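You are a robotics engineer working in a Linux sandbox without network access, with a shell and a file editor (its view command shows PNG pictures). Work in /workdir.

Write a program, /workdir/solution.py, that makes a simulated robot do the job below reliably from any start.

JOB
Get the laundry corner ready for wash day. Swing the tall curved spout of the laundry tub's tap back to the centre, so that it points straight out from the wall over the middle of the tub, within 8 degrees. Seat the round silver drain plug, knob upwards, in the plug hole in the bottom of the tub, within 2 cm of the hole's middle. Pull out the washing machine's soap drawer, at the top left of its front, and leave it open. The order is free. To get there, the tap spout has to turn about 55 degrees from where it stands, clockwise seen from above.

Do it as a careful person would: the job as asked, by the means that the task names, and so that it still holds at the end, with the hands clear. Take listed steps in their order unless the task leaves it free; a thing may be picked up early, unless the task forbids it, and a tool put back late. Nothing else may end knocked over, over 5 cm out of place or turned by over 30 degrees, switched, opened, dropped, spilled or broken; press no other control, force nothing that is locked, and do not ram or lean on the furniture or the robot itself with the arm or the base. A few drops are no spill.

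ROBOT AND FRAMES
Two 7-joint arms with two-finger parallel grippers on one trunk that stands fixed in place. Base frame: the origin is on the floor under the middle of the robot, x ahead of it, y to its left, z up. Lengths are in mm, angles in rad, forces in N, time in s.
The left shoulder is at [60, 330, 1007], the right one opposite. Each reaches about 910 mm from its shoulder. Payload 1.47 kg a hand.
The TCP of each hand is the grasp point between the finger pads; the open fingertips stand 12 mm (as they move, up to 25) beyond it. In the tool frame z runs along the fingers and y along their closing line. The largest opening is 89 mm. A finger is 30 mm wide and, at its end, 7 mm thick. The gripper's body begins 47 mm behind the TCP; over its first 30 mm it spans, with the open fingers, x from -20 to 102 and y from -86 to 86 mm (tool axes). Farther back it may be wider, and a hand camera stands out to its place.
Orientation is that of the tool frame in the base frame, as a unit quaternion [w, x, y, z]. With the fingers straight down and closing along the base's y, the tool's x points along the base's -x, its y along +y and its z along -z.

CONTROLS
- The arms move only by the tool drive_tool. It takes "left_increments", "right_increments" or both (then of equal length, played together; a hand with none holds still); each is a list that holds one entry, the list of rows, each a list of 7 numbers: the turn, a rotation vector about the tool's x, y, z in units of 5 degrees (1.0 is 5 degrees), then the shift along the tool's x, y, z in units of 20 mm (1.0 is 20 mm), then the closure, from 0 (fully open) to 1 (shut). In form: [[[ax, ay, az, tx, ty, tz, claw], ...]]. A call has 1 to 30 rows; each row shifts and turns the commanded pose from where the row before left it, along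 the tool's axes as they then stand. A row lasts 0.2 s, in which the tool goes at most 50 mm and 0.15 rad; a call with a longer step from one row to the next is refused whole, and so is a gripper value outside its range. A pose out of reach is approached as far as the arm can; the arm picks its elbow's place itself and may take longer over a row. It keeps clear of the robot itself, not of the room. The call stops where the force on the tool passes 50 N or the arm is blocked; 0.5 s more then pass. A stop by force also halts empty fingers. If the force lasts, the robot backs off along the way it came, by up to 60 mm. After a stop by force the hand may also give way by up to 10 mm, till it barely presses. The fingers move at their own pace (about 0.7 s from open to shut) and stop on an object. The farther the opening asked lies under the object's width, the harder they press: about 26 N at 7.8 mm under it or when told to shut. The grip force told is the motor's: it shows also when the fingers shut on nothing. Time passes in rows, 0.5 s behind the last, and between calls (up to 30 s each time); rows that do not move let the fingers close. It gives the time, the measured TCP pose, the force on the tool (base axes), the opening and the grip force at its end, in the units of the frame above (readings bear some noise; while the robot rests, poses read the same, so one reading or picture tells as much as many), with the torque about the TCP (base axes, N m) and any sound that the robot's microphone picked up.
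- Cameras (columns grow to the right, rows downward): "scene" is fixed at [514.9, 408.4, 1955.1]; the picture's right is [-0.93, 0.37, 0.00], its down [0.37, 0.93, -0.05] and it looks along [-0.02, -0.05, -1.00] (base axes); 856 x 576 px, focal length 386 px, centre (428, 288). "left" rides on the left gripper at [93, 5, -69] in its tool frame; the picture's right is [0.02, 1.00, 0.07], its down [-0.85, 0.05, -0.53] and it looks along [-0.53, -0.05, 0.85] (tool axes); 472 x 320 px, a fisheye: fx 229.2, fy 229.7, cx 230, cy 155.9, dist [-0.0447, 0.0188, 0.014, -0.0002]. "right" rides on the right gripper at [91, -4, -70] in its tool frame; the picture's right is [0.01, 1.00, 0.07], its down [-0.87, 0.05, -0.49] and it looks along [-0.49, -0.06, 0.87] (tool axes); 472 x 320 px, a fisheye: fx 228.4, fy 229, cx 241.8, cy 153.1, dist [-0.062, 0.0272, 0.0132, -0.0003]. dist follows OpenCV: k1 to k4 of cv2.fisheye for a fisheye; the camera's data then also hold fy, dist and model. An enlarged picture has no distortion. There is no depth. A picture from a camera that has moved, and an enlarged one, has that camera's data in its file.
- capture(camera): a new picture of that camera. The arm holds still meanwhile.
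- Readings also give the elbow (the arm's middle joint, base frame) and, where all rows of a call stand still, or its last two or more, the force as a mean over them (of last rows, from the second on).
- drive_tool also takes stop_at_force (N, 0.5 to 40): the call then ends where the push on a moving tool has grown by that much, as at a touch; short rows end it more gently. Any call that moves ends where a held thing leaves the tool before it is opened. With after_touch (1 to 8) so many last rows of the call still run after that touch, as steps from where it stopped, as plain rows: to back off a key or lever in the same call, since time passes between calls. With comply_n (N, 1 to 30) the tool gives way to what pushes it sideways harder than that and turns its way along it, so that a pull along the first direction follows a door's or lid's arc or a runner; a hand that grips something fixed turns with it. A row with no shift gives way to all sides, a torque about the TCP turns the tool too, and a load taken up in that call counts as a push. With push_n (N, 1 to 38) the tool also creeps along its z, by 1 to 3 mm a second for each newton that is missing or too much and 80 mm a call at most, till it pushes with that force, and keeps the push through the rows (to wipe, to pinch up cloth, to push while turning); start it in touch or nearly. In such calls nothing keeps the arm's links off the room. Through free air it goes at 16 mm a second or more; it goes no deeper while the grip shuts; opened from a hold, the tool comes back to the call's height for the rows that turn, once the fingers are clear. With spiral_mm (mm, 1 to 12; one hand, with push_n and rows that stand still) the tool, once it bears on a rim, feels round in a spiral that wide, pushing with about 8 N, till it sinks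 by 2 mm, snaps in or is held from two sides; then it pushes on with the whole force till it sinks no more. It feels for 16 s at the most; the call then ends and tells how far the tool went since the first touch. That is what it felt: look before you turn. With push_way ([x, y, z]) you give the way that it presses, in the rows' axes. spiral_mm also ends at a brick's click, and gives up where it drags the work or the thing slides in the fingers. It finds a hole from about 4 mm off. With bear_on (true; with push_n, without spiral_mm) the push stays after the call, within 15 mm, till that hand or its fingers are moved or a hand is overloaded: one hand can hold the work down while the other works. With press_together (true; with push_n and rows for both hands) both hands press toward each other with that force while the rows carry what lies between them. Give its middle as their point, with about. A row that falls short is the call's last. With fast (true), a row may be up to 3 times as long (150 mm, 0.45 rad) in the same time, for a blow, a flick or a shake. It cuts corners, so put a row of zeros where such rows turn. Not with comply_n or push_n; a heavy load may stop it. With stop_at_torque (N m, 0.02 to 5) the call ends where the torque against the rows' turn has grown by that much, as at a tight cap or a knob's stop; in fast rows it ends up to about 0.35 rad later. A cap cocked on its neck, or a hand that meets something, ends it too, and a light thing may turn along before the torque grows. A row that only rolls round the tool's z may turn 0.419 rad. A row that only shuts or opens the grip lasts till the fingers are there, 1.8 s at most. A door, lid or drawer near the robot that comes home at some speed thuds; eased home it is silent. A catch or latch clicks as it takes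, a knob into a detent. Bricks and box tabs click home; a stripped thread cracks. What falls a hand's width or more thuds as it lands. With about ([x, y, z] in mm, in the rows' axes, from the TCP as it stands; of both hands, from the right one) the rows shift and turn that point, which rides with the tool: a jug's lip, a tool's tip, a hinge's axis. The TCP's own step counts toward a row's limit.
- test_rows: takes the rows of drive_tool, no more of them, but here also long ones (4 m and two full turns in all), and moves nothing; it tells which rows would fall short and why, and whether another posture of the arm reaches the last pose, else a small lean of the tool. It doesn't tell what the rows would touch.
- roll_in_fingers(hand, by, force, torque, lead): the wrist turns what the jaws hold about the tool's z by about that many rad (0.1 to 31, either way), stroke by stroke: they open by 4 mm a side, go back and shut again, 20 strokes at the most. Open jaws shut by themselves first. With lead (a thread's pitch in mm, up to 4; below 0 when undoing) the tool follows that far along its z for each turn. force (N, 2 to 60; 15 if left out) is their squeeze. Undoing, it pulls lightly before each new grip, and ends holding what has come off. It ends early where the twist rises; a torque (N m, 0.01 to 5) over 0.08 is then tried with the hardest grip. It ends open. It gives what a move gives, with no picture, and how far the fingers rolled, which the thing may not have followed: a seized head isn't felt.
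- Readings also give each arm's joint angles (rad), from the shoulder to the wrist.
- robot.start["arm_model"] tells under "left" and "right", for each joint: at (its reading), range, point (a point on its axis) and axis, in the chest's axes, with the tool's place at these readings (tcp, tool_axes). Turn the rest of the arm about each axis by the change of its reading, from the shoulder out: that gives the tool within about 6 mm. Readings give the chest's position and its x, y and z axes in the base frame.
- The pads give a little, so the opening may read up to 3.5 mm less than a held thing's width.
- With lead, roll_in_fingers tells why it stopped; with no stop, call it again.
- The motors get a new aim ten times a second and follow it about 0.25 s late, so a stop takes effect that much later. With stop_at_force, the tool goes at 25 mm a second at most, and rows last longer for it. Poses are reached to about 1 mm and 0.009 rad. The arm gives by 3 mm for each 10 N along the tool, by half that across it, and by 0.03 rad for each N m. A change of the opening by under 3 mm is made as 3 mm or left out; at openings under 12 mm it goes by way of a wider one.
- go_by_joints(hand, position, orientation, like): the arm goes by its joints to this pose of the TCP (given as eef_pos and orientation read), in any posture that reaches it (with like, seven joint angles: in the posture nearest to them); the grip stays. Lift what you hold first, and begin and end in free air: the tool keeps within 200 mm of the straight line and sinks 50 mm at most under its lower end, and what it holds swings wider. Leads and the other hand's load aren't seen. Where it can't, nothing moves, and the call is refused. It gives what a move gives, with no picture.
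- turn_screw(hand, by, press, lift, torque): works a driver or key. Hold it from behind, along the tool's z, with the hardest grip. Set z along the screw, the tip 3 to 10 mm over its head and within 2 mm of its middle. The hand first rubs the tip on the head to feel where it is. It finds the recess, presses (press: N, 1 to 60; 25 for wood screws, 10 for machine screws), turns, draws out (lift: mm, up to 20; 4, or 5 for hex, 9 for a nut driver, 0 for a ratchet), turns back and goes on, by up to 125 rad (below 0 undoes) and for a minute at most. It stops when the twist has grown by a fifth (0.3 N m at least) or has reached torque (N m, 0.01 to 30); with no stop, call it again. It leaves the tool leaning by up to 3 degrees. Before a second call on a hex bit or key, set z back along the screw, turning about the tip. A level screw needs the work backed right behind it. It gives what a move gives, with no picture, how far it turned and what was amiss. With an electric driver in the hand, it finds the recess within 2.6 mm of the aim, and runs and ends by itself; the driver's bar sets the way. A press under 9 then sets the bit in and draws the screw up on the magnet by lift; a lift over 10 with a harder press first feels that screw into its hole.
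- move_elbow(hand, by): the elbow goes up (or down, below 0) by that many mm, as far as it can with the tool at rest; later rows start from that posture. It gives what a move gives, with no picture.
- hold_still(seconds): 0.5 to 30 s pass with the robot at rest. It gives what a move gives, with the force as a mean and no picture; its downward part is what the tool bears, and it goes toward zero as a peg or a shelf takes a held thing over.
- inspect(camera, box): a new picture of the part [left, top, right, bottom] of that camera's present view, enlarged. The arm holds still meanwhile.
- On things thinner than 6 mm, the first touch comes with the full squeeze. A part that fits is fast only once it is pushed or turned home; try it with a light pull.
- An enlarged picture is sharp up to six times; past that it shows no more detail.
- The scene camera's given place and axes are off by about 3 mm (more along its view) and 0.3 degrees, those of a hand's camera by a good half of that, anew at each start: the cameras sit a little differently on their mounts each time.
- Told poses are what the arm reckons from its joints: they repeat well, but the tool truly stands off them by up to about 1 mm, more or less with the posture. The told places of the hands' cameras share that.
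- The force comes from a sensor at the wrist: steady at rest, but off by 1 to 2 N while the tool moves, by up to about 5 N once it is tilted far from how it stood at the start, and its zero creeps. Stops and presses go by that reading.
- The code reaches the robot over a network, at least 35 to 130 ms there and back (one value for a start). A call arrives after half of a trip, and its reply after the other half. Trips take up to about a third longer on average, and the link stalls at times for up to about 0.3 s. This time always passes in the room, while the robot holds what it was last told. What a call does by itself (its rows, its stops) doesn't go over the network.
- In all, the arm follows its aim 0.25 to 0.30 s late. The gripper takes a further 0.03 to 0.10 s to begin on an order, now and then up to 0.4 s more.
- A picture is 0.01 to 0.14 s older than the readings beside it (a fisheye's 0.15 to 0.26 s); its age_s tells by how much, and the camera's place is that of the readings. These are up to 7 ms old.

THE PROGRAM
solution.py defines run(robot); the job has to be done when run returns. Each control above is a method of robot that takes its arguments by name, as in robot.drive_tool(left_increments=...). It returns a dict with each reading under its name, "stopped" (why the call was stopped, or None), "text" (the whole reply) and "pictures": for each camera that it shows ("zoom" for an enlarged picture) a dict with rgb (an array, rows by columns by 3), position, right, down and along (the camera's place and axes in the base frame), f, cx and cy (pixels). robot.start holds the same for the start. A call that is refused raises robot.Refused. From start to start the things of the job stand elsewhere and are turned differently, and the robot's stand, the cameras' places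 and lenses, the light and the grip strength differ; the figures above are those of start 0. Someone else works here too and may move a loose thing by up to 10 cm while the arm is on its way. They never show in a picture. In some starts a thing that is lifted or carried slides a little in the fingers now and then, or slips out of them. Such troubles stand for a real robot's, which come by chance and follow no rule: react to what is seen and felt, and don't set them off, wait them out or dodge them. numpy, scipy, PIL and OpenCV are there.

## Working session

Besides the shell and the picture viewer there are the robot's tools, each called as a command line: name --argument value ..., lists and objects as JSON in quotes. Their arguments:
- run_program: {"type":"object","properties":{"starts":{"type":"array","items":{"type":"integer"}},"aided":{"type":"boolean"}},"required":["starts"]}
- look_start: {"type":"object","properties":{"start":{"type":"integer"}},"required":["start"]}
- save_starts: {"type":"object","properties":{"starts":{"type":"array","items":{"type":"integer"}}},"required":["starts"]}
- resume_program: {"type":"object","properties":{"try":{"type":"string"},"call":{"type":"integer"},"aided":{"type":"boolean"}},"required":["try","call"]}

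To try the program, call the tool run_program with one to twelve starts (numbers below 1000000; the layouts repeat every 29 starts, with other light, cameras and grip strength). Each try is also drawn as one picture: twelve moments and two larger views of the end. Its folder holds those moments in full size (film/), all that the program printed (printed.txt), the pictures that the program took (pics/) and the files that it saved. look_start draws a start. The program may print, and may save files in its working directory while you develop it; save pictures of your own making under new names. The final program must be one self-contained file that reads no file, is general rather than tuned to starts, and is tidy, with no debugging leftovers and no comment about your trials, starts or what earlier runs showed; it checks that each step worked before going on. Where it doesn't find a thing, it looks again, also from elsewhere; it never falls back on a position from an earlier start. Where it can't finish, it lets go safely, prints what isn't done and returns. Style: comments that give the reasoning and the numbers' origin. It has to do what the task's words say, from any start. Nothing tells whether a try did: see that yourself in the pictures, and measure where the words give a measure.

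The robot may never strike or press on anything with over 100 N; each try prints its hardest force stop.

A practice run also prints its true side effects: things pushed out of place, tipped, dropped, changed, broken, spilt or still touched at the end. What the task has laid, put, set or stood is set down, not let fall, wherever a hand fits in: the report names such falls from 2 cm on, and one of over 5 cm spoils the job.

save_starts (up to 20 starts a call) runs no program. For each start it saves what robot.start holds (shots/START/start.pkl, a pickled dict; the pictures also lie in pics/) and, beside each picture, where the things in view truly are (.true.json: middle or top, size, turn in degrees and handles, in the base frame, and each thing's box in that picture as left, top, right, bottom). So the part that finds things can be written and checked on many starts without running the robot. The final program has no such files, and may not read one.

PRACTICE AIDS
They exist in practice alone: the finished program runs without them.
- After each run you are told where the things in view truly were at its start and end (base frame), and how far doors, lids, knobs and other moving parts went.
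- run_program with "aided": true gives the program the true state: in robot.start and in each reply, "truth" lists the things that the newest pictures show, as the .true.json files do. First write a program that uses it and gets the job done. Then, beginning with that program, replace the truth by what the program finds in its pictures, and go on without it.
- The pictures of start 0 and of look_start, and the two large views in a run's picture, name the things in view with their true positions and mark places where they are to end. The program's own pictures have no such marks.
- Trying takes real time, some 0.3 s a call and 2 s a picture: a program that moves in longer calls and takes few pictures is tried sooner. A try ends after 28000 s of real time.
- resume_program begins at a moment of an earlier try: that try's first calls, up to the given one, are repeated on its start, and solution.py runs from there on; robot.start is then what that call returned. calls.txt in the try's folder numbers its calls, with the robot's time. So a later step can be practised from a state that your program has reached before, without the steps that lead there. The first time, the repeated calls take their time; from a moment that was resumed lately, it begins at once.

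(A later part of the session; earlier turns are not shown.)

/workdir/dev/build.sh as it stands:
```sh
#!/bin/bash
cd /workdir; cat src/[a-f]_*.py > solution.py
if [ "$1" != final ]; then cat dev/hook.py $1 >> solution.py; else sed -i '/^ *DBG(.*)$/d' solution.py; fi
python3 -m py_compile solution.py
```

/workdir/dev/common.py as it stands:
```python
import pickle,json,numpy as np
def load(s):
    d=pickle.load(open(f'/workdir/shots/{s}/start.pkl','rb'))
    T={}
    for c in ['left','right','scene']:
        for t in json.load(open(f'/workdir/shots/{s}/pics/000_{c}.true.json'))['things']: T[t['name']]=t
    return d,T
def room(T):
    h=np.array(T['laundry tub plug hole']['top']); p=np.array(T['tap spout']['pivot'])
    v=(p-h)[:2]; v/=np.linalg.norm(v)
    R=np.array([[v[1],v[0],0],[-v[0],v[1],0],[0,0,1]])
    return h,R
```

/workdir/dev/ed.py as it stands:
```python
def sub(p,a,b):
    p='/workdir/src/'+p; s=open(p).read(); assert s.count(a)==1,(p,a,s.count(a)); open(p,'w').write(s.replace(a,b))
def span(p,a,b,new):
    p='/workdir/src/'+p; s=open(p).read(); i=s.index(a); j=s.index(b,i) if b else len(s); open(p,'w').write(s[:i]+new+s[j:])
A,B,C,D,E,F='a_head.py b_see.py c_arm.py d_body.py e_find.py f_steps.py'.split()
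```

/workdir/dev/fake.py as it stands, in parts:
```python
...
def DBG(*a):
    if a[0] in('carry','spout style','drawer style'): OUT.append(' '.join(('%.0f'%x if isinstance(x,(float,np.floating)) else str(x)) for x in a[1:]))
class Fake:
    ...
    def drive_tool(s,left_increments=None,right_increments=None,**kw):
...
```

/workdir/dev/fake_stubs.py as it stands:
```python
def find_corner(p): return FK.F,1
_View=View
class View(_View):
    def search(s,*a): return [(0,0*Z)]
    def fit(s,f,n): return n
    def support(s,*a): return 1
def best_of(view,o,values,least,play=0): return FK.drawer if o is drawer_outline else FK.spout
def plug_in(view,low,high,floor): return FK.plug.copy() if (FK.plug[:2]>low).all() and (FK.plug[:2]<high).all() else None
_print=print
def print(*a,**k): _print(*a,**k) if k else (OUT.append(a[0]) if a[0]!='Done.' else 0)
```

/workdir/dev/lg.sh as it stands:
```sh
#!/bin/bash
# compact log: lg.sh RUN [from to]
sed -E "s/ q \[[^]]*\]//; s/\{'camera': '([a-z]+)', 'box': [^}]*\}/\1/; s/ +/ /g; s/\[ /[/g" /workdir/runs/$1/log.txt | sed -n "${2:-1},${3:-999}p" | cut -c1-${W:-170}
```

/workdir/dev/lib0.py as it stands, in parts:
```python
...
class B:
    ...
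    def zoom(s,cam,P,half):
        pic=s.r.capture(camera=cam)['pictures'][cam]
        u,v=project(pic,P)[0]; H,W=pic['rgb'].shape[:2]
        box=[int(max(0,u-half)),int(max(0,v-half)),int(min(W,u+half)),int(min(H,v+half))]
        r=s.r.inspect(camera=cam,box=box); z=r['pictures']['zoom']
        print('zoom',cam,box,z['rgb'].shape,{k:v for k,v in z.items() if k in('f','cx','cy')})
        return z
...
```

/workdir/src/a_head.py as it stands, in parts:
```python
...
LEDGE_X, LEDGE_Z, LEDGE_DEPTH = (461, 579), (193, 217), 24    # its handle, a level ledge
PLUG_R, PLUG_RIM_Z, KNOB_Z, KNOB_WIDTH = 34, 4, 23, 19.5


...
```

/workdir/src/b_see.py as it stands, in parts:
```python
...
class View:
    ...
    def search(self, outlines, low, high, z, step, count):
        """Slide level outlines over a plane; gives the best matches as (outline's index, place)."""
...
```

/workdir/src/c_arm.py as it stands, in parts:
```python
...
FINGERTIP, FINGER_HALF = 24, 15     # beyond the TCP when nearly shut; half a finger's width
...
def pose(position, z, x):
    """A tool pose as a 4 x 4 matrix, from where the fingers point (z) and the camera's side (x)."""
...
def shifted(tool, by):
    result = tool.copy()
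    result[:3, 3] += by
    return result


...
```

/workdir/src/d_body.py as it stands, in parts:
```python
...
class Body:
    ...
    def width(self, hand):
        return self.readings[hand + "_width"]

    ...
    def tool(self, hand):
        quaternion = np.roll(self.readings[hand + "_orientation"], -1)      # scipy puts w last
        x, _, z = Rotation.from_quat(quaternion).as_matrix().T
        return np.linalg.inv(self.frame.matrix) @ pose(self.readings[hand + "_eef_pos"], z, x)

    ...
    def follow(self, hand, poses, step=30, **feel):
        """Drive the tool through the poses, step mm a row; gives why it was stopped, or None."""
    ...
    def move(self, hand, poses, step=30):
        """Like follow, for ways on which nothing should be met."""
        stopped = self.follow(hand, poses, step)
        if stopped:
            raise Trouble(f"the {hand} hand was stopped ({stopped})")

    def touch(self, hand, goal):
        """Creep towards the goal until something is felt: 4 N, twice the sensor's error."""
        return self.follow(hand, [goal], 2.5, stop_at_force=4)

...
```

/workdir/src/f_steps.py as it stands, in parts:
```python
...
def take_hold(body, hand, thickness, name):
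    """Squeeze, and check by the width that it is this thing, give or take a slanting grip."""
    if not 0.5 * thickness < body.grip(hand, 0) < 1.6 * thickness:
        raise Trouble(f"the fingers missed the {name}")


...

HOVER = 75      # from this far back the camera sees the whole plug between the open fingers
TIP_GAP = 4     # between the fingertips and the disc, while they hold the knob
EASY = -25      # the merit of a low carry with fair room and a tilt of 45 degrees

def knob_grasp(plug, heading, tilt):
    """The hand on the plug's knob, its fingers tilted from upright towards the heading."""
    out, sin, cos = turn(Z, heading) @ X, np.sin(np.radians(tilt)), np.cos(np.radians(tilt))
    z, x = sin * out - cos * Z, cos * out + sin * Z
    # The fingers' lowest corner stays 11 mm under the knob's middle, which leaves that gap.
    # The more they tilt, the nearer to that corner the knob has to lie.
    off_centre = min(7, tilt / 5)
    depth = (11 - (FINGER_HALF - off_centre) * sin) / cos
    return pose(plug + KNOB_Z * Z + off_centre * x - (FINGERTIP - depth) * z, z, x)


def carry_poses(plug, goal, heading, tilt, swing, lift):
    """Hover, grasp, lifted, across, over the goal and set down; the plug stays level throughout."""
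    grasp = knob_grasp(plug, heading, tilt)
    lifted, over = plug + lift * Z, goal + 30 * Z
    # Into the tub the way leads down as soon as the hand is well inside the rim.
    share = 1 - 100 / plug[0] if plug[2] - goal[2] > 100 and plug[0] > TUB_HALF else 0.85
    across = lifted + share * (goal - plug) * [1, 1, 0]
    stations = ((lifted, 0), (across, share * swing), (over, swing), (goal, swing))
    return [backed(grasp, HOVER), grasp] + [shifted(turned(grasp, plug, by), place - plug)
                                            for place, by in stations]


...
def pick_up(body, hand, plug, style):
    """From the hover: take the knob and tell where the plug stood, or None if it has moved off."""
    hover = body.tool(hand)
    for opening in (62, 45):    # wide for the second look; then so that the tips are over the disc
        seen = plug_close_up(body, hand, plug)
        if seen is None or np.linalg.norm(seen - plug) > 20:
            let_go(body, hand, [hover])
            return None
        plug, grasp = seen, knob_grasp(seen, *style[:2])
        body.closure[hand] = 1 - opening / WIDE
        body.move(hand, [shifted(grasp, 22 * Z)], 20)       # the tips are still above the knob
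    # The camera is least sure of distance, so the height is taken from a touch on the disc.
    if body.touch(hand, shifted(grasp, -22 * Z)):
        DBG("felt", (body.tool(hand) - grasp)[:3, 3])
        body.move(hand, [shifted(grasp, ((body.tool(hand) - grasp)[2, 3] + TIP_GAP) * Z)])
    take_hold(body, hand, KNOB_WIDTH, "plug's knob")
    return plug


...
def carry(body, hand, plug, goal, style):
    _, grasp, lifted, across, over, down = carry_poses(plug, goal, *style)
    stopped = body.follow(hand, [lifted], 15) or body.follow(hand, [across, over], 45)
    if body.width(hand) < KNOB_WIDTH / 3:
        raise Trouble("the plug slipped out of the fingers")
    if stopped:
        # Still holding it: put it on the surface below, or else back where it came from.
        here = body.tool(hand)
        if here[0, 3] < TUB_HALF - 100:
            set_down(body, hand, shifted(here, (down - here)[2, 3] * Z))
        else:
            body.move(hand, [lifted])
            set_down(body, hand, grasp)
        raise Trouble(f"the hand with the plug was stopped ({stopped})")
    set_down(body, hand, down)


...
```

```bash
cd /workdir && W=230 dev/lg.sh 024_start225 14 52; echo; W=230 dev/lg.sh 024_start650123 16 75
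```

```text
 #10 go_by l t 16.50 p [502.8 535.7 1118.4] F [0.1 -0.1 0.3] w 88.80 dq 0.15
 #11 go_by l t 18.90 p [635.8 111.5 956.3] F [-0.1 0.1 0.5] w 88.80 dq 0.00
carry left [0. 0. 0.] [88. 0. -18. 45.] 45.73
 #12 inspect left [(' spout', 55.0, None), ('plug', [638.0, 108.0, 858.0], 0), ('drawer', 28.7, None)]
 plug? [545.3 -181.9 297.6] 0.79 0.86 0
 #13 drive l t 20.40 p [640.6 110.6 903.7] F [-0.3 0.1 0.6] w 62.00 
 #14 inspect left [(' spout', 55.0, None), ('plug', [699.0, 138.0, 858.0], 0), ('drawer', 28.7, None)]
 #15 drive l t 22.90 p [640.5 110.7 903.6] F [-0.3 0.1 0.4] w 48.80 
 #16 drive l t 24.10 p [635.8 111. 955.7] F [0.1 0.2 -0.1] w 48.80 
 #17 drive l t 25.80 p [636. 111.2 956.4] F [-0.1 0.2 0.4] w 88.80 
 #18 go_by l t 28.00 p [502.5 537.5 1116.9] F [0. -0.1 -0.1] w 88.80 dq 0.04
 #19 go_by l t 29.50 p [142.3 638. 1207.7] F [-0.3 -0.2 0.9] w 88.80 dq 0.01
 #20 inspect scene [(' spout', 55.0, None), ('plug', [699.0, 138.0, 858.0], 0), ('drawer', 28.7, None)]
 plug? [555.5 -119.5 307.8] 0.80 0.83 0
 #21 go_by l t 33.70 p [517.6 563.7 1132.2] F [-0.2 -0.2 0.4] w 88.80 dq 0.00
 #22 go_by l t 36.10 p [696.1 140.5 956.8] F [0.1 0.1 0.5] w 88.80 dq 0.01
carry left [0. 0. 0.] [153. 0. 17. 45.] 44.07
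 #23 inspect left [(' spout', 55.0, None), ('plug', [699.0, 138.0, 858.0], 0), ('drawer', 28.7, None)]
 plug? [559.6 -116.7 300. ] 0.71 0.74 0
 #24 drive l t 37.60 p [697.7 141. 905.3] F [-0.1 0.2 0.8] w 62.00 
 #25 inspect left [(' spout', 55.0, None), ('plug', [699.0, 138.0, 858.0], 0), ('drawer', 28.7, None)]
 plug? [559.3 -116.9 300.5] 0.65 0.68 0
 #26 drive l t 38.90 p [697.7 140.8 903.8] F [-0.1 -0.1 0.5] w 44.80 
 #27 drive l t 42.50 p [698.5 141. 874.8] F [-1. 0.2 1.5] w 44.80 !! stopped in row 15 (left hand): the force on the tool changed by as much as was asked; the commanded pose now lies on the row's line, as far along as the tool got
felt [0.1 0.6 -6.7]
 #28 drive l t 43.50 p [698.1 141.1 878.7] F [0. 0.1 0.3] w 44.80 
 #29 drive l t 45.10 p [698. 141. 878.6] F [-0.4 0.1 0.4] w 20.50 
 #30 drive l t 47.40 p [697.6 140.8 926.1] F [-0.4 0.1 0.1] w 20.50 
 #31 drive l t 52.00 p [421.4 641.6 610. ] F [0. 0.2 0.1] w 20.00 
 #32 drive l t 52.80 p [422.3 641.7 604.8] F [-0.5 0.2 -0.1] w 20.00 
 #33 drive l t 56.00 p [422.7 642.4 578.5] F [-0.5 0.1 0.1] w 20.00 !! stopped in row 13 (left hand): the force on the tool changed by as much as was asked; the commanded pose now lies on the row's line, as far along as the tool g
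set [-0.2 1.1 -3. ]
 #34 drive l t 57.40 p [422.1 641.6 578.6] F [0.1 0.1 0.3] w 49.50 
 #35 drive l t 58.90 p [421.6 640.9 657.1] F [-0.1 -0.1 0.2] w 49.50 
 #36 drive l t 60.50 p [421.8 641.1 657.1] F [-0.2 0.1 0.2] w 88.80 
 #37 inspect left [(' spout', 55.0, None), ('plug', [424.0, 640.0, 558.0], 0), ('drawer', 28.7, None)]
 plug? [2.2 1.3 -3.8] 0.76 0.70 0.10
 #38 go_by l t 62.40 p [394.8 703.9 949. ] F [0.1 0.3 0.2] w 88.80 dq 0.04
 #39 go_by l t 64.20 p [143. 638.7 1208.1] F [-0.1 0.3 0.5] w 88.80 dq 0.00

 #12 go_by r t 21.40 p [590.2 -574.6 1114.1] F [0.7 0.1 0. ] w 88.80 dq 0.09
 #13 go_by r t 23.80 p [793.7 -101.8 942. ] F [0.2 -0.2 0. ] w 88.80 dq 0.01
carry right [466. -213. 300.] [89. 32. 17. 45.] 12.44
 #14 inspect right [(' spout', 55.0, None), ('plug', [828.0, -80.0, 854.0], 0), ('drawer', 29.1, None)]
 plug? [705.5 -219.8 304.1] 0.56 0.73 0
 #15 drive r t 26.30 p [824.3 -82.8 900.6] F [0. 0. 0.] w 62.00 
 #16 inspect right [(' spout', 55.0, None), ('plug', [828.0, -80.0, 854.0], 0), ('drawer', 29.1, None)]
 plug? [705.5 -219.9 304. ] 0.69 0.85 0
 #17 drive r t 28.00 p [823.2 -83.7 900.7] F [0.1 0.2 0.1] w 44.80 
 #18 drive r t 31.40 p [823.4 -83.9 875.4] F [-0.3 0. 0.6] w 44.80 !! stopped in row 14 (right hand): the force on the tool changed by as much as was asked; the commanded pose now lies on the row's line, as far along as the tool g
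felt [0.3 -0. -3.5]
 #19 drive r t 32.30 p [823.4 -82.8 879.7] F [0.2 -0.1 -0.1] w 44.80 
 #20 drive r t 33.90 p [823.4 -82.9 879.5] F [0.2 -0.1 0.1] w 20.00 
 #21 drive r t 35.20 p [823. -83.8 923.6] F [0.3 0.2 -0.7] w 20.00 
 #22 drive r t 37.80 p [678.1 103.9 909.6] F [0. -0.1 -0.4] w 20.00 
 #23 drive r t 39.40 p [677.1 105.1 904.2] F [-0.2 -0.3 -0.2] w 20.00 
 #24 drive r t 41.80 p [677.2 105.7 888.7] F [0.3 0.1 0.1] w 20.00 !! stopped in row 9 (right hand): the force on the tool changed by as much as was asked; the commanded pose now lies on the row's line, as far along as the tool go
set [-0.3 0.8 9.8]
 #25 drive r t 43.50 p [677.2 105.8 888.8] F [-0.1 -0.2 0.2] w 49.20 
 #26 drive r t 45.30 p [654.2 72.7 942.8] F [0.2 -0.2 0.2] w 49.20 
 #27 drive r t 46.90 p [654.2 72.7 942.7] F [0.1 -0.1 0.1] w 88.80 
 #28 inspect right [(' spout', 55.0, None), ('plug', [681.0, 110.0, 854.0], 0), ('drawer', 29.1, None)]
 plug? [465.4 -210.6 304. ] 0.54 0.61 0
 #29 go_by r t 51.20 p [593.8 -493.5 1097.9] F [-0.3 -0.3 0.3] w 88.80 dq 0.09
 #30 go_by r t 52.90 p [143.1 -638.8 1208.1] F [-0.1 -0.2 0.1] w 88.80 dq 0.06
 #31 go_by l t 55.20 p [543.5 503.3 1116.3] F [0.3 0.1 0.2] w 88.80 dq 0.06
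 #32 go_by l t 56.70 p [679.6 109.2 949. ] F [0. -0.3 0.3] w 88.80 dq 0.03
carry left [0. 0. 0.] [151. 0. 9. 45.] 46.18
 #33 inspect left [(' spout', 55.0, None), ('plug', [681.0, 110.0, 854.0], 0), ('drawer', 29.1, None)]
 plug? [466.7 -211.4 299.6] 0.76 0.78 0
 #34 drive l t 59.00 p [679.7 108.1 896.5] F [0. 0.2 0.1] w 62.00 
 #35 inspect left [(' spout', 55.0, None), ('plug', [681.0, 110.0, 854.0], 0), ('drawer', 29.1, None)]
 plug? [464. -208.2 300.1] 0.68 0.66 0
 #36 drive l t 60.80 p [680.8 111.8 896.8] F [-0.3 0.1 0. ] w 44.80 
 #37 drive l t 64.10 p [681.2 112.1 870.7] F [-0.1 0.2 0.7] w 44.80 !! stopped in row 13 (left hand): the force on the tool changed by as much as was asked; the commanded pose now lies on the row's line, as far along as the tool g
felt [0.2 0. -3.9]
 #38 drive l t 65.00 p [681.2 112.1 875.2] F [0. -0.2 -0.1] w 44.80 
 #39 drive l t 66.70 p [681.2 112.1 875. ] F [0.3 0. 0. ] w 20.40 
 #40 drive l t 68.10 p [680.6 112.3 919.9] F [-0.4 -0.2 -0.2] w 20.40 
 #41 drive l t 72.30 p [544. 601.7 604.6] F [-0.1 0.3 -0.3] w 20.40 
 #42 drive l t 73.10 p [544. 602. 599.7] F [0.2 0.1 -0.3] w 20.40 
 #43 drive l t 76.20 p [545. 602.3 575.1] F [1.3 0.8 -2. ] w 20.40 !! stopped in row 12 (left hand): the force on the tool changed by as much as was asked; the commanded pose now lies on the row's line, as far along as the tool go
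set [0.2 0.6 0.5]
 #44 drive l t 77.80 p [544. 602.4 576. ] F [-0.2 0.1 0.1] w 49.20 
 #45 drive l t 79.40 p [544.2 601.9 650.5] F [0. 0.2 0. ] w 49.20 
 #46 drive l t 81.10 p [544.3 602.1 650.6] F [-0.1 0.4 0.1] w 88.80 
 #47 inspect left [(' spout', 55.0, None), ('plug', [546.0, 601.0, 554.0], 0), ('drawer', 29.1, None)]
 plug? [2.2 1.2 -0.5] 0.71 0.74 0.10
 #48 go_by l t 83.90 p [219.9 607. 1207.1] F [0.1 0.3 0. ] w 88.80 dq 0.02
 #49 inspect scene [(' spout', 55.0, None), ('plug', [546.0, 601.0, 554.0], 0), ('drawer', 29.1, None)]
best 55.00 0.69 0.48
spout style left 0.00 (-40, 15, 1) 37.87
 #50 go_by l t 88.50 p [527.7 532.9 1092. ] F [-0.7 0.2 -0.5] w 88.80 dq 0.11
 #51 go_by l t 89.90 p [637.5 390.6 1029.1] F [-0.8 -0.1 -0.6] w 88.80 dq 0.00
 #52 go_by l t 91.20 p [685.5 209.3 985.5] F [-1.5 0.2 -1. ] w 88.80 dq 0.02
 #53 go_by l t 92.60 p [730.6 422.3 960.6] F [-1.8 -0.1 -1.3] w 88.80 dq 0.02
 #54 go_by l t 93.90 p [731.5 533.5 1104.8] F [-0.1 1.2 -2.2] w 88.80 dq 0.02
 #55 drive l t 100.10 p [764. 580.2 1089.1] F [-0.4 0.5 -2.3] w 88.80 
 #56 drive l t 102.00 p [765. 579.3 1088.8] F [-0.1 -1.4 -2.3] w 22.80 
 #57 drive l t 107.40 p [601.3 653.7 1089.1] F [2.6 3. -1.9] w 22.80 
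```

```bash
cd /workdir && python3 - <<'E'
import glob,re
rows=[]
for f in sorted(glob.glob('runs/*/log.txt')):
    if int(f.split('/')[1][:3])<10: continue
    L=open(f).read().split('\n'); felt=None; car=None
    for i,l in enumerate(L):
        if l.startswith('carry'): car=re.sub(r' +',' ',l)
        if l.startswith('felt'): felt=float(re.findall(r'-?\d+\.?\d*',l)[2]); k=i
        if l.startswith('set ') and felt is not None:
            s=float(re.findall(r'-?\d+\.?\d*',l)[2])
            ws=[re.search(r' w (\S+)',x).group(1) for x in L[k+2:i] if ' w ' in x]
            rows.append((round(s-felt,1),f.split('/')[1],car[6:60],ws)); felt=None
        if 'left the tool' in l:
            ws=[re.search(r' w (\S+)',x).group(1) for x in L[k+2:i+1] if ' w ' in x]
            rows.append((99,f.split('/')[1],car[6:60],ws))
for r in sorted(rows): print(*r)
E
python3 - <<'E'
import json,glob
f=sorted(glob.glob('/workdir/shots/0/pics/*scene*.true.json'))[0]
for t in json.load(open(f)) if isinstance(json.load(open(f)),list) else json.load(open(f)).get('things',[]):
    print(t)
E
```

```text
0.1 013_start12 left [0. 0. 0.] [74. 0. 10. 45.] 28.57 ['19.90', '19.90', '19.90', '19.90', '19.90']
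2.5 019_start134 left [0. 0. 0.] [ -7. 0. -10. 45.] 27.92 ['20.80', '20.80', '20.80', '20.80', '20.80']
3.1 013_start3 left [0. 0. 0.] [224. 0. -1. 45.] 31.45 ['20.40', '20.40', '20.40', '20.40', '20.40']
3.2 016_start104 left [0. 0. 0.] [ 29. 45. 21. 115.] -38.83 ['20.70', '20.70', '20.70', '20.70', '20.70']
3.3 013_start5 left [0. 0. 0.] [16. 22. 4. 45.] 31.19 ['20.90', '20.90', '20.90', '20.90', '20.90']
3.4 019_start133 left [0. 0. 0.] [138. 0. 17. 45.] 31.69 ['19.60', '19.60', '19.60', '19.60', '19.60']
3.4 019_start146 right [ 466. -213. 300.] [89. 32. 17. 45.] -2.17 ['20.00', '20.00', '20.00', '20.00', '20.00']
3.5 016_start12 left [0. 0. 0.] [74. 0. 10. 45.] 30.09 ['20.30', '20.30', '19.90', '19.90', '19.90']
3.6 017_start130 left [0. 0. 0.] [ 72. 22. -23. 45.] 26.11 ['20.80', '20.80', '20.50', '20.50', '20.50']
3.6 019_start133 right [ 466. -213. 300.] [79. 60. 19. 45.] -35.40 ['20.00', '20.00', '20.00', '20.00', '20.00']
3.6 019_start137 left [0. 0. 0.] [56. 22. 6. 45.] 2.90 ['20.10', '20.10', '20.10', '20.10', '20.10']
3.7 016_start16 left [0. 0. 0.] [20. 14. 1. 45.] 18.25 ['19.90', '19.90', '19.90', '19.90', '19.90']
3.7 016_start4 right [ 466. -213. 300.] [ 65. 30. -14. 45.] 28.65 ['20.90', '20.90', '20.90', '20.90', '20.90']
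3.7 017_start128 left [0. 0. 0.] [64. 7. 3. 45.] 12.98 ['20.40', '20.40', '20.40', '20.40', '20.00']
3.7 024_start225 left [0. 0. 0.] [153. 0. 17. 45.] 44.07 ['20.50', '20.50', '20.00', '20.00', '20.00']
3.8 013_start3 left [0. 0. 0.] [224. 0. -1. 45.] 31.45 ['20.40', '20.40', '20.40', '20.40', '20.40']
3.8 016_start2 left [0. 0. 0.] [21. 7. 3. 45.] 23.66 ['20.70', '20.70', '20.40', '20.40', '20.40']
3.8 019_start141 left [0. 0. 0.] [22. 32. 22. 45.] -13.45 ['20.00', '20.00', '20.00', '20.00', '20.00']
3.9 017_start126 left [0. 0. 0.] [94. 14. 17. 45.] 17.93 ['19.90', '19.90', '19.90', '19.90', '19.90']
3.9 017_start128 right [ 466. -213. 300.] [131. 0. -5. 45.] 31.65 ['20.40', '20.40', '20.40', '20.40', '20.40']
3.9 017_start129 left [0. 0. 0.] [-67. 0. 16. 45.] 27.25 ['20.80', '20.80', '20.80', '20.80', '20.80']
3.9 017_start131 left [0. 0. 0.] [10. 14. 17. 45.] 27.73 ['20.30', '20.30', '20.30', '20.30', '20.30']
3.9 019_start135 left [0. 0. 0.] [90. 0. 17. 45.] 31.14 ['20.90', '20.90', '20.90', '20.90', '20.90']
3.9 019_start140 left [0. 0. 0.] [92. 14. -2. 45.] 3.56 ['20.80', '20.80', '20.80', '20.80', '20.50']
3.9 019_start146 left [0. 0. 0.] [130. 0. 9. 45.] 31.30 ['20.40', '20.40', '20.40', '20.40', '20.40']
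4.0 016_start77 left [0. 0. 0.] [131. 0. 16. 45.] 31.45 ['20.90', '20.90', '20.50', '20.50', '20.50']
4.0 017_start123 left [0. 0. 0.] [-84. 0. 53. 45.] 24.52 ['20.50', '20.50', '20.50', '20.50', '20.50']
4.0 019_start136 left [0. 0. 0.] [91. 0. 19. 45.] 31.39 ['20.80', '20.80', '20.80', '20.80', '20.80']
4.0 020_start130 left [0. 0. 0.] [ 73. 22. -23. 45.] 2.19 ['20.80', '20.80', '20.80', '20.80', '20.80']
4.0 020_start138 left [0. 0. 0.] [-10. 7. 14. 45.] 37.66 ['20.00', '20.00', '20.00', '20.00', '20.00']
4.1 016_start37 left [0. 0. 0.] [18. 14. 2. 45.] 31.24 ['20.70', '20.70', '20.70', '20.70', '20.70']
4.1 016_start37 right [ 466. -213. 300.] [77. 14. 2. 45.] 27.03 ['20.10', '20.10', '20.10', '20.10', '20.10']
4.1 017_start121 left [0. 0. 0.] [30. 7. 17. 45.] 28.61 ['19.90', '19.90', '19.90', '19.90', '19.90']
4.1 017_start124 right [ 466. -213. 300.] [76. 14. 2. 45.] 22.40 ['20.00', '20.00', '20.00', '20.00', '20.00']
4.1 020_start147 left [0. 0. 0.] [ 40. 22. -27. 45.] 20.11 ['20.40', '20.40', '20.00', '20.00', '20.00']
4.2 016_start4 left [0. 0. 0.] [112. 0. 16. 45.] 31.33 ['19.70', '19.70', '19.70', '19.70', '19.70']
4.2 017_start120 right [ 466. -213. 300.] [ 66. 30. -14. 45.] 29.06 ['20.70', '20.50', '20.50', '20.50', '20.50']
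4.2 020_start5 left [0. 0. 0.] [20. 22. -0. 45.] 23.00 ['20.90', '20.90', '20.90', '20.90', '20.90']
4.3 016_start16 right [ 466. -213. 300.] [34. 14. 7. 45.] 30.32 ['20.90', '20.90', '20.90', '20.90', '20.90']
4.3 016_start2 right [ 466. -213. 300.] [215. 0. 10. 45.] 24.78 ['19.90', '19.90', '19.90', '19.90', '19.90']
4.3 017_start125 left [0. 0. 0.] [37. 14. 5. 45.] 29.53 ['19.90', '19.90', '19.90', '19.90', '19.90']
4.3 017_start129 left [0. 0. 0.] [171. 0. -1. 45.] 32.13 ['20.80', '20.80', '20.80', '20.80', '20.80']
4.3 019_start138 left [0. 0. 0.] [-10. 7. 14. 45.] 22.63 ['20.00', '20.00', '20.00', '20.00', '20.00']
4.4 013_start1 left [0. 0. 0.] [22. 45. 17. 45.] -18.12 ['20.30', '20.30', '20.30', '20.30', '20.30']
4.4 017_start124 left [0. 0. 0.] [17. 14. 3. 45.] 31.44 ['20.90', '20.90', '20.90', '20.90', '20.90']
4.4 024_start650123 left [0. 0. 0.] [151. 0. 9. 45.] 46.18 ['20.40', '20.40', '20.40', '20.40', '20.40']
5.2 013_start3 left [0. 0. 0.] [54. 7. 29. 45.] 23.77 ['20.40', '20.40', '20.40', '20.40', '20.40']
8.3 016_start41 left [0. 0. 0.] [65. 7. 3. 45.] 10.68 ['19.90', '19.90', '19.90', '19.90', '19.90']
9.0 017_start120 left [0. 0. 0.] [112. 0. 16. 45.] 31.30 ['20.00', '20.00', '20.00', '20.00', '20.00']
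9.0 020_start12 left [0. 0. 0.] [ -6. 0. 10. 115.] 21.93 ['19.90', '19.90', '19.90', '19.90', '19.90']
10.0 017_start127 left [0. 0. 0.] [-70. 0. 16. 45.] 29.13 ['20.70', '20.70', '20.70', '20.70', '20.50']
11.9 019_start148 left [0. 0. 0.] [54. 7. 30. 45.] 13.90 ['20.30', '20.30', '19.90', '19.90', '19.90']
13.2 019_start142 left [0. 0. 0.] [ 24. 22. -20. 45.] 5.15 ['20.80', '20.80', '20.00', '20.00', '20.00']
13.3 024_start650123 right [ 466. -213. 300.] [89. 32. 17. 45.] 12.44 ['20.00', '20.00', '20.00', '20.00', '20.00']
13.5 019_start139 left [0. 0. 0.] [51. 14. 7. 45.] 11.19 ['20.50', '20.50', '19.80', '19.80', '19.80']
18.6 017_start122 left [0. 0. 0.] [53. 32. 91. 45.] 22.31 ['20.00', '20.00', '20.00', '20.00', '20.00']
99 013_start12 left [0. 0. 0.] [74. 0. 10. 45.] 28.36 ['20.30', '0.00']
99 016_start2 right [ 466. -213. 300.] [73. 14. 11. 45.] 14.47 ['20.40', '20.40', '0.00']
99 016_start41 left [0. 0. 0.] [65. 7. 4. 45.] 10.93 ['19.90', '13.90', '0.00']
99 016_start41 right [ 466. -213. 300.] [111. 0. -5. 45.] 31.41 ['20.40', '20.40', '0.00']
99 017_start122 left [0. 0. 0.] [53. 32. 11. 45.] 19.02 ['20.50', '0.00']
99 017_start122 left [0. 0. 0.] [53. 32. 91. 45.] 22.49 ['20.00', '0.00']
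99 017_start130 left [0. 0. 0.] [ 73. 22. -23. 45.] 24.94 ['20.80', '0.00']
99 019_start137 left [0. 0. 0.] [ 57. 22. -34. 45.] 0.46 ['20.40', '0.00']
99 019_start137 left [0. 0. 0.] [ 57. 22. -34. 45.] 0.53 ['20.10', '0.00']
{'name': 'tap spout', 'centre': [665.0, 800.0, 1134.0], 'handles': [[682.0, 689.0, 1098.0]], 'moves': 'turns', 'axis': [0.0, 0.0, 1.0], 'pivot': [654.0, 877.0, 955.0], 'now': 55.0, 'shut_open': [0.0, 60.0], 'box': [397, 447, 454, 557]}
{'name': 'plug', 'centre': [760.0, 350.0, 868.0], 'size': [68.0, 68.0, 27.0], 'yaw': -149.0, 'tilt': 0, 'foot_top_z': [854.0, 881.0], 'handles': [[760.0, 350.0, 877.0]], 'box': [327, 310, 351, 334]}
{'name': 'laundry tub plug hole', 'top': [457.0, 690.0, 554.0], 'size': [24.0, 24.0], 'yaw': -46.0}
{'name': 'washing machine soap drawer', 'centre': [657.0, 157.0, 774.0], 'handles': [[578.0, 88.0, 755.0]], 'moves': 'slides', 'axis': [-0.72, -0.69, 0.0], 'now': 29.9, 'shut_open': [0.0, 200.0], 'box': [329, 209, 398, 248]}
{'name': 'fuse box cover', 'centre': [-209.0, 491.0, 1411.0], 'handles': [[-199.0, 481.0, 1349.0]], 'moves': 'turns', 'axis': [-0.72, -0.69, 0.0], 'pivot': [-235.0, 519.0, 1477.0], 'now': -0.0, 'shut_open': [0.0, 100.0], 'box': [841, 188, 856, 279]}
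```

```bash
cd /workdir && ls runs/024_start650123/pics | grep png | tr '\n' ' '; python3 - <<'E'
from PIL import Image
import glob
fs=sorted(glob.glob('/workdir/runs/024_start650123/pics/*zoom.png'))[3:9]
W=Image.new('RGB',(1500,800))
for i,f in enumerate(fs):
    im=Image.open(f); im.thumbnail((500,400)); W.paste(im,(i%3*500,i//3*400))
W.save('/tmp/z.png')
E
```

```text
000_left.png 000_right.png 000_scene.png 006_zoom.png 010_zoom.png 014_zoom.png 018_zoom.png 020_zoom.png 035_zoom.png 042_zoom.png 044_zoom.png 059_zoom.png 062_zoom.png 081_zoom.png 085_zoom.png 103_zoom.png 109_zoom.png 110_zoom.png 111_zoom.png 
```

View /tmp/z.png

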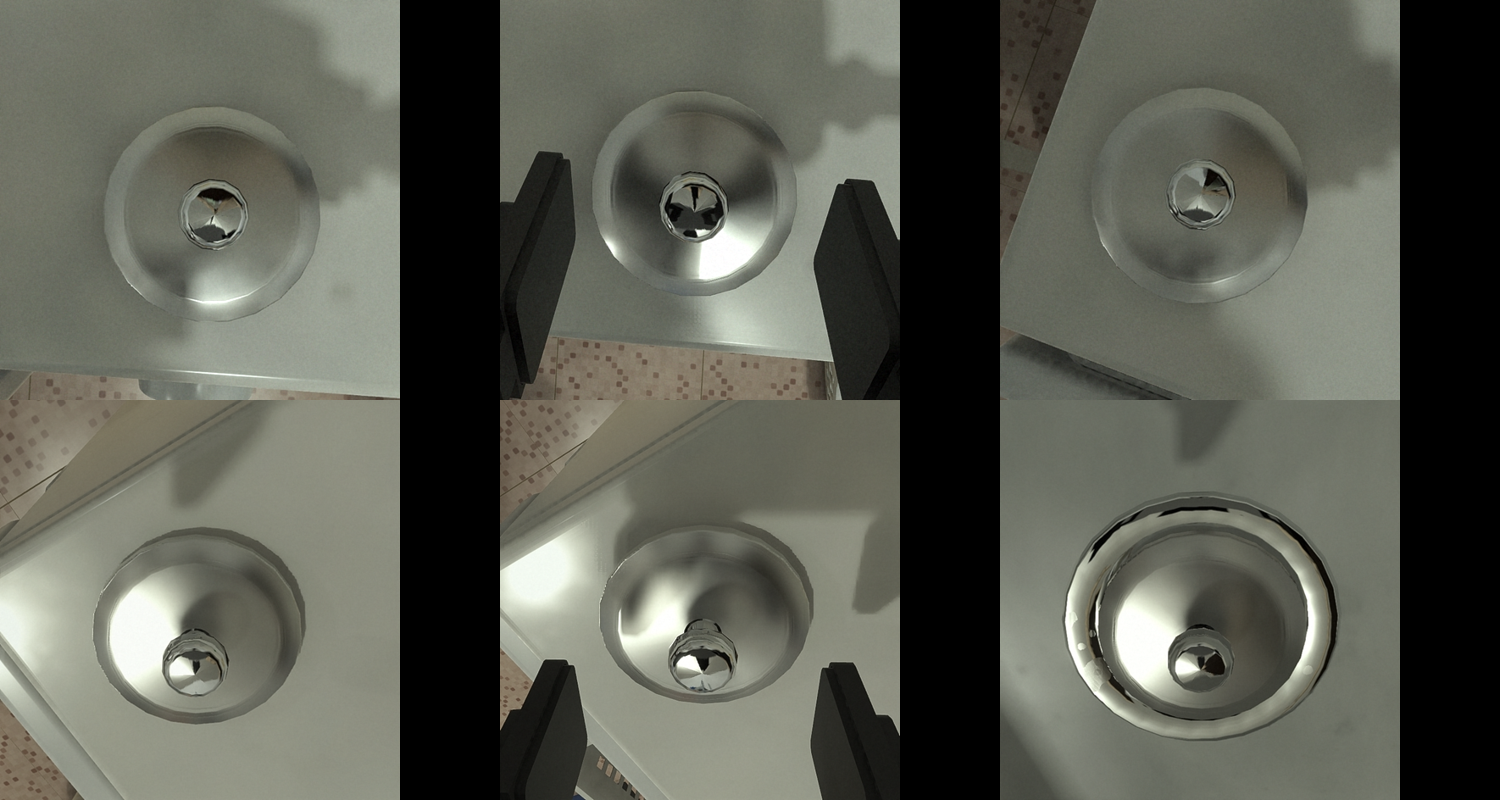

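```bash
cd /workdir && cat > /tmp/exp.py <<'E'

def run(robot):
    z=[0.0]
    def go(to,w):
        c=max(0,1-w/89); d=to-z[0]; z[0]=to
        r=robot.drive_tool(left_increments=[[[0,0,0,0,0,-d/20,c]]+[[0]*6+[c]]*3]); return r
    print(robot.start['left_eef_pos'],robot.start['left_wrist_force'])
    for g in (4,3,2.5,2,1.5,1,0.5,12,14,16,17,18,19,20,21,22):
        a=go(g,45); b=go(g,0)
        print(g,'open z',a['left_eef_pos'][2],a['left_wrist_force'],'shut z',b['left_eef_pos'][2],b['left_wrist_force'],b['left_width'],b['left_finger_force'])
        go(g,45)
E
cp /tmp/exp.py solution.py
```

```text
(no output)
```

resume_program --try "024_start650123" --call 37

```text
start 650123: the program ran to its end; ended at 145 s after 48 calls; force stops 0; side effects: none; picture: runs/025_start650123/film.png
truly, at the start (base frame, mm): tap spout middle [762.0, 696.0, 1120.0], turned to 55.0 degrees (shut 0.0, open 60.0); plug middle [828.0, -80.0, 854.0], turned 37.0 degrees; laundry tub plug hole top [546.0, 600.0, 540.0], turned -50.0 degrees; washing machine soap drawer middle [710.0, 55.0, 760.0], slid to 29.1 (shut 0.0, open 200.0); fuse box cover middle [-132.0, 448.0, 1397.0], turned to -0.0 degrees (shut 0.0, open 100.0)
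truly, at the end (base frame, mm): tap spout middle [762.0, 696.0, 1120.0], turned to 55.0 degrees (shut 0.0, open 60.0); plug middle [680.0, 110.0, 854.0], turned 56.0 degrees; laundry tub plug hole top [546.0, 600.0, 540.0], turned -50.0 degrees; washing machine soap drawer middle [710.0, 55.0, 760.0], slid to 29.1 (shut 0.0, open 200.0); washing machine program dial middle [777.0, -124.0, 767.0], turned to 0.0 degrees (shut 0.0, open 315.0); scrubbing brush middle [990.0, 116.0, 882.0], turned -48.0 degrees; detergent cup middle [1010.0, 400.0, 875.0], turned -24.0 degrees
truly, parts that move: tap spout turns from 0 (shut) to 60 (open) degrees: 55 at the start, 55 to 55 on the way, 55 at the end; washing machine soap drawer slides from 0 (shut) to 200 (open) mm: 29.1 at the start, 29.1 to 29.1 on the way, 29.1 at the end; fuse box cover turns from 0 (shut) to 100 (open) degrees: -0 at the start, -0 to -0 on the way, -0 at the end; hot tap turns from 0 (shut) to 85 (open) degrees: 0 at the start, 0 to 0 on the way, 0 at the end; cold tap turns from 0 (shut) to 85 (open) degrees: 0 at the start, 0 to 0 on the way, 0 at the end; washing machine program dial turns from 0 (shut) to 315 (open) degrees: 0 at the start, 0 to 0 on the way, 0 at the end; washing machine door turns from 0 (shut) to 130 (open) degrees: 0 at the start, 0 to 0 on the way, 0 at the end
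[681.2, 112.0, 870.6] [-0.1, 0.2, 0.7]
4 open z 875.0 [0.1, -0.1, -0.2] shut z 875.0 [-0.2, -0.3, 0.1] 20.4 25.7
3 open z 874.0 [0.0, 0.1, -0.1] shut z 874.1 [0.0, 0.1, 0.0] 20.4 26.2
2.5 open z 874.0 [-0.3, 0.0, 0.1] shut z 872.8 [-0.3, -0.1, 0.2] 20.4 25.3
2 open z 872.8 [-0.2, 0.0, 0.0] shut z 872.8 [-0.1, -0.1, 0.1] 20.4 25.9
1.5 open z 871.6 [-0.3, 0.1, 0.1] shut z 873.0 [0.4, 0.5, 2.1] 20.4 26.2
1 open z 871.9 [0.0, 0.3, 0.0] shut z 872.9 [0.7, -0.3, 2.4] 20.4 25.9
0.5 open z 870.8 [0.0, -0.2, 0.2] shut z 872.9 [1.3, 0.1, 2.8] 20.4 25.7
12 open z 882.6 [0.0, 0.3, -0.1] shut z 882.8 [0.3, -0.3, 0.1] 20.8 25.7
14 open z 884.7 [-0.2, 0.0, 0.0] shut z 884.7 [-0.1, -0.1, -0.1] 20.8 25.8
16 open z 886.8 [-0.1, 0.1, -0.3] shut z 886.7 [-0.3, 0.2, -0.1] 20.8 26.1
17 open z 887.9 [-0.2, 0.2, -0.1] shut z 887.9 [-0.5, 0.1, -0.1] 20.8 26.1
18 open z 888.8 [-0.3, 0.1, 0.1] shut z 888.7 [-0.6, 0.2, 0.0] 20.8 26.5
19 open z 889.9 [-0.4, 0.1, -0.3] shut z 889.9 [-0.4, 0.0, -0.1] 20.8 26.1
20 open z 890.8 [-0.2, 0.1, -0.2] shut z 891.7 [0.2, -0.2, 1.9] 0.0 19.9
21 open z 891.7 [-0.1, 0.2, 0.2] shut z 891.7 [-0.6, 0.2, 1.6] 0.0 21.4
22 open z 892.9 [-0.1, -0.1, -0.2] shut z 892.9 [-0.1, 0.1, -0.1] 0.0 18.9
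```

```bash
cd /workdir && cp dev/final_a.py solution.py
```

```text
(no output)
```

```bash
cd /workdir && python3 - <<'E'
exec(open('dev/ed.py').read())
sub(A,'PLUG_R, PLUG_RIM_Z, KNOB_Z, KNOB_WIDTH = 34, 4, 23, 19.5\n','''PLUG_R, PLUG_RIM_Z, DISC_TOP = 34, 4, 8       # the plug's disc; heights count from its foot
KNOB_Z, KNOB_WIDTH = 23, 19.5
''')
sub(F,'''HOVER = 75      # from this far back the camera sees the whole plug between the open fingers
TIP_GAP = 4     # between the fingertips and the disc, while they hold the knob
''','''HOVER = 79      # from this far back the camera sees the whole plug between the open fingers
TIP_GAIN = 1.5  # the fingertips come forward by about this much as they close on the knob
''')
span(F,"    # The fingers' lowest corner stays 11 mm","\n\ndef carry_poses",'''    # The knob is short, so the fingers' lowest corner goes right down onto the disc, as nearly
    # under the knob as leaves the knob's middle 9 mm inside the pads' edges.
    corner = plug + DISC_TOP * Z - FINGER_HALF * (cos - sin) * abs(cos - sin) * out
    return pose(corner + FINGER_HALF * x - FINGERTIP * z, z, x)
''')
span(F,"        body.move(hand, [shifted(grasp, 22 * Z)], 20)","    take_hold(body, hand, KNOB_WIDTH",'''        body.move(hand, [shifted(grasp, 26 * Z)], 20)       # the tips are still above the knob
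    # The camera is least sure of distance, so the height is taken from a touch on the disc.
    if body.touch(hand, shifted(grasp, -18 * Z)):
        DBG("felt", (body.tool(hand) - grasp)[:3, 3])
        plug = plug + ((body.tool(hand) - grasp)[2, 3] + TIP_GAIN) * Z
        body.move(hand, [knob_grasp(plug, *style[:2])])
''')
sub(F,'''    stopped = body.follow(hand, [lifted], 15) or body.follow(hand, [across, over], 45)
''','''    held = body.width(hand)
    stopped = body.follow(hand, [lifted], 15)
    if body.width(hand) < held - 2:     # the pads are on the knob's rounded top
        stopped = "the knob is sliding out"
    stopped = stopped or body.follow(hand, [across, over], 45)
''')
E
dev/build.sh; (OMP_NUM_THREADS=1 timeout 560 python3 dev/fake.py 0 > /tmp/f0.txt 2>&1 & OMP_NUM_THREADS=1 timeout 560 python3 dev/fake.py 1 > /tmp/f1.txt 2>&1; wait); cut -c1-200 /tmp/f0.txt /tmp/f1.txt
```

```text
0 -46 ok 7s 30 26 left [0 0 0] [48 14 1 45] 25|left 0 (-30, 0, 1) 46|right ledge 200 (15, 0, -1) 54
2 -89 ok 9s 28 26 right [ 466 -213 300] [113  0 12 45] 20|left [0 0 0] [22 7 3 45] 28|left 0 (-60, 30, 1) 29|right ledge 87 (-75, 0, -1) 11|right panel 200 (0, 0, -1) 35
4 -49 ok 9s 34 25 right [ 466 -213 300] [ 65 32 -14 45] 12|left [0 0 0] [92 0 16 45] 46|left 0 (10, 0, 1) 48|right ledge 200 (15, 0, -1) 38
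6 -50 ok 7s 26 25 left [0 0 0] [53 32 91 45] 3|left 0 (-50, 0, 1) 41|right ledge 200 (15, 0, 1) 34
8 -41 ok 6s 28 22 left [0 0 0] [46 22 -3 45] 23|left 0 (0, 15, 1) 52|right ledge 200 (0, 0, -1) 40
10 -38 ok 5s 25 21 left [0 0 0] [ 94 22 58 115] -19|left 0 (10, 15, 1) 52|right ledge 200 (0, 0, 1) 38
12 -39 ok 15s 41 35 left [0 0 0] [ -6  0 10 115] 22|left 0 (-10, 0, 1) 50|right ledge 87 (45, 0, 1) 15|right panel 150 (20, 0, 1) 27
14 -41 ok 7s 28 25 left [0 0 0] [ 72 22 -22 115] -15|left 0 (10, 0, 1) 48|right ledge 200 (0, 0, -1) 40
16 -92 ok 13s 48 32 right [ 466 -213 300] [213  0  8 45] 29|left [0 0 0] [20 14 1 45] 12|left 0 (-50, 15, 1) -16|right ledge 87 (-75, 0, -1) 11|right panel 200 (0, 0, 1) 30
18 -42 ok 5s 25 24 left [0 0 0] [ 28 22 -17 45] 20|left 0 (0, 15, 1) 54|right ledge 200 (15, 0, -1) 55
20 -40 ok 7s 25 20 left [0 0 0] [109  0 -19 45] 47|left 0 (0, 15, 1) 52|right ledge 200 (15, 0, -1) 55
22 -49 ok 7s 32 22 left [0 0 0] [130  0 14 45] 38|left 0 (-20, 15, 1) 49|right ledge 200 (15, 0, -1) 55
24 -44 ok 5s 26 22 left [0 0 0] [92 14 -2 45] 16|left 0 (0, 15, 1) 53|right ledge 200 (15, 0, -1) 38
26 -38 ok 5s 28 24 left [0 0 0] [21 32 24 45] 4|left 0 (0, 15, 1) 45|right ledge 200 (0, 0, 1) 57
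28 -46 ok 5s 24 24 left [0 0 0] [21 14 -8 45] 28|left 0 (10, 15, 1) 52|right ledge 200 (30, 0, 1) 28
32 -49 ok 4s 25 23 left [0 0 0] [ 28 22 105 45] 9|left 0 (10, 15, 1) 52|right ledge 200 (30, 0, 1) 28
37 -86 ok 8s 40 30 right [ 466 -213 300] [77 14 3 45] 29|left [0 0 0] [18 14 3 45] 32|left 0 (-40, 15, -1) 37|right ledge 87 (60, 0, 1) 22|right panel 200 (0, 0, 1) 35
41 -84 ok 10s 40 30 right [ 466 -213 300] [111  0 -4 45] 47|left [0 0 0] [65 7 3 45] 16|left 0 (-60, 15, 1) 35|right ledge 87 (60, 0, 1) 22|right panel 200 (0, 0, 1) 41
51 -49 ok 6s 27 25 left [0 0 0] [ 88  0 -19 45] 45|left 0 (0, 15, 1) 53|right ledge 200 (30, 0, 1) 48
73 -51 ok 5s 25 27 left [0 0 0] [27 32 10 45] 0|left 0 (-50, 15, 1) 39|right ledge 200 (0, 0, 1) 57
76 -87 ok 10s 35 28 right [ 466 -213 300] [138  0 -16 45] 47|left [0 0 0] [ 40  7 -38 45] 28|left 0 (-60, 15, 1) 34|right ledge 87 (-75, 0, -1) 11|right panel 200 (0, 0, -1) 35
104 -52 ok 10s 32 27 right [ 466 -213 300] [95 45 20 45] -3|left [0 0 0] [131  0 19 45] 46|left 0 (10, 0, 1) 52|right ledge 200 (30, 0, 1) 29
1 -50 ok 10s 35 23 right [ 466 -213 300] [88 32 17 45] 12|left [0 0 0] [150  0  9 45] 46|left 0 (-10, 15, 1) 42|right ledge 200 (15, 0, -1) 56
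3 -4 ok 6s 32 23 left [0 0 0] [54 7 70 45] 26|left 0 (20, 15, 1) 50|left ledge 200 (0, 0, -1) 61
5 -89 ok 12s 45 32 left [0 0 0] [ 36 22 -35 45] 20|left 0 (-70, 15, -1) 28|right ledge 87 (60, 0, 1) 19|right panel 200 (0, 0, -1) 28
7 -46 ok 6s 26 32 left [0 0 0] [-84  0 54 45] 37|left 0 (-40, 0, 1) 47|right ledge 200 (15, 0, -1) 37
9 -45 ok 7s 27 24 left [0 0 0] [96 0 12 45] 45|left 0 (10, 0, 1) 53|right ledge 200 (15, 0, 1) 35
11 -40 ok 8s 28 22 left [0 0 0] [96 0 11 45] 47|left 0 (-10, 15, 1) 51|right ledge 200 (0, 0, -1) 59
13 -45 ok 7s 30 25 left [0 0 0] [-67  0 17 45] 41|left 0 (10, 0, 1) 53|right ledge 200 (15, 0, -1) 55
15 -51 ok 6s 34 28 left [0 0 0] [10 14 17 45] 28|left 0 (-40, 0, 1) 48|right ledge 200 (15, 0, -1) 36
17 -52 ok 11s 38 27 right [ 466 -213 300] [79 45 19 45] -20|left [0 0 0] [118  0 17 45] 47|left 0 (0, 15, 1) 48|right ledge 200 (30, 0, 1) 47
19 -50 ok 6s 23 23 left [0 0 0] [130  0 16 45] 46|left 0 (0, 15, 1) 49|right ledge 200 (30, 0, 1) 50
21 -48 ok 6s 28 26 left [0 0 0] [17 7 6 45] 32|left 0 (-40, 0, 1) 45|right ledge 200 (15, 0, -1) 55
23 -51 ok 7s 26 26 left [0 0 0] [-46  0 20 45] 44|left 0 (10, 15, 1) 49|right ledge 200 (30, 0, 1) 27
25 -45 ok 5s 23 25 left [0 0 0] [23 7 -7 45] 36|left 0 (0, 15, 1) 54|right ledge 200 (30, 0, 1) 48
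27 -50 ok 5s 32 21 left [0 0 0] [49 22 95 45] -7|left 0 (0, 0, 1) 45|right ledge 200 (15, 0, -1) 37
31 -43 ok 7s 25 24 left [0 0 0] [100 22 13 45] 16|left 0 (-40, 0, 1) 46|right ledge 200 (15, 0, -1) 54
34 -44 ok 6s 19 20 left [0 0 0] [148  0 19 45] 46|left 0 (0, 15, 1) 54|right ledge 200 (15, 0, 1) 53
38 -45 ok 6s 29 27 left [0 0 0] [36 14 6 45] 30|left 0 (-40, 0, 1) 43|right ledge 200 (15, 0, -1) 38
47 -42 ok 6s 29 27 left [0 0 0] [27 7 -9 45] 36|left 0 (20, 0, 1) 56|right ledge 200 (15, 0, -1) 36
52 -51 ok 5s 26 24 left [0 0 0] [31 14 7 45] 27|left 0 (-20, 15, 1) 43|right ledge 200 (15, 0, 1) 54
74 -47 ok 7s 26 33 left [0 0 0] [-74  0 53 45] 41|left 0 (-80, 0, 1) 49|right ledge 200 (30, 0, 1) 28
83 -45 ok 5s 24 24 left [0 0 0] [ 24 22 -15 45] 21|left 0 (0, 15, 1) 52|right ledge 200 (15, 0, -1) 55
112 -45 ok 6s 31 23 left [0 0 0] [ 20 22 -16 45] 13|left 0 (-10, 15, 1) 51|right ledge 200 (15, 0, -1) 56
```

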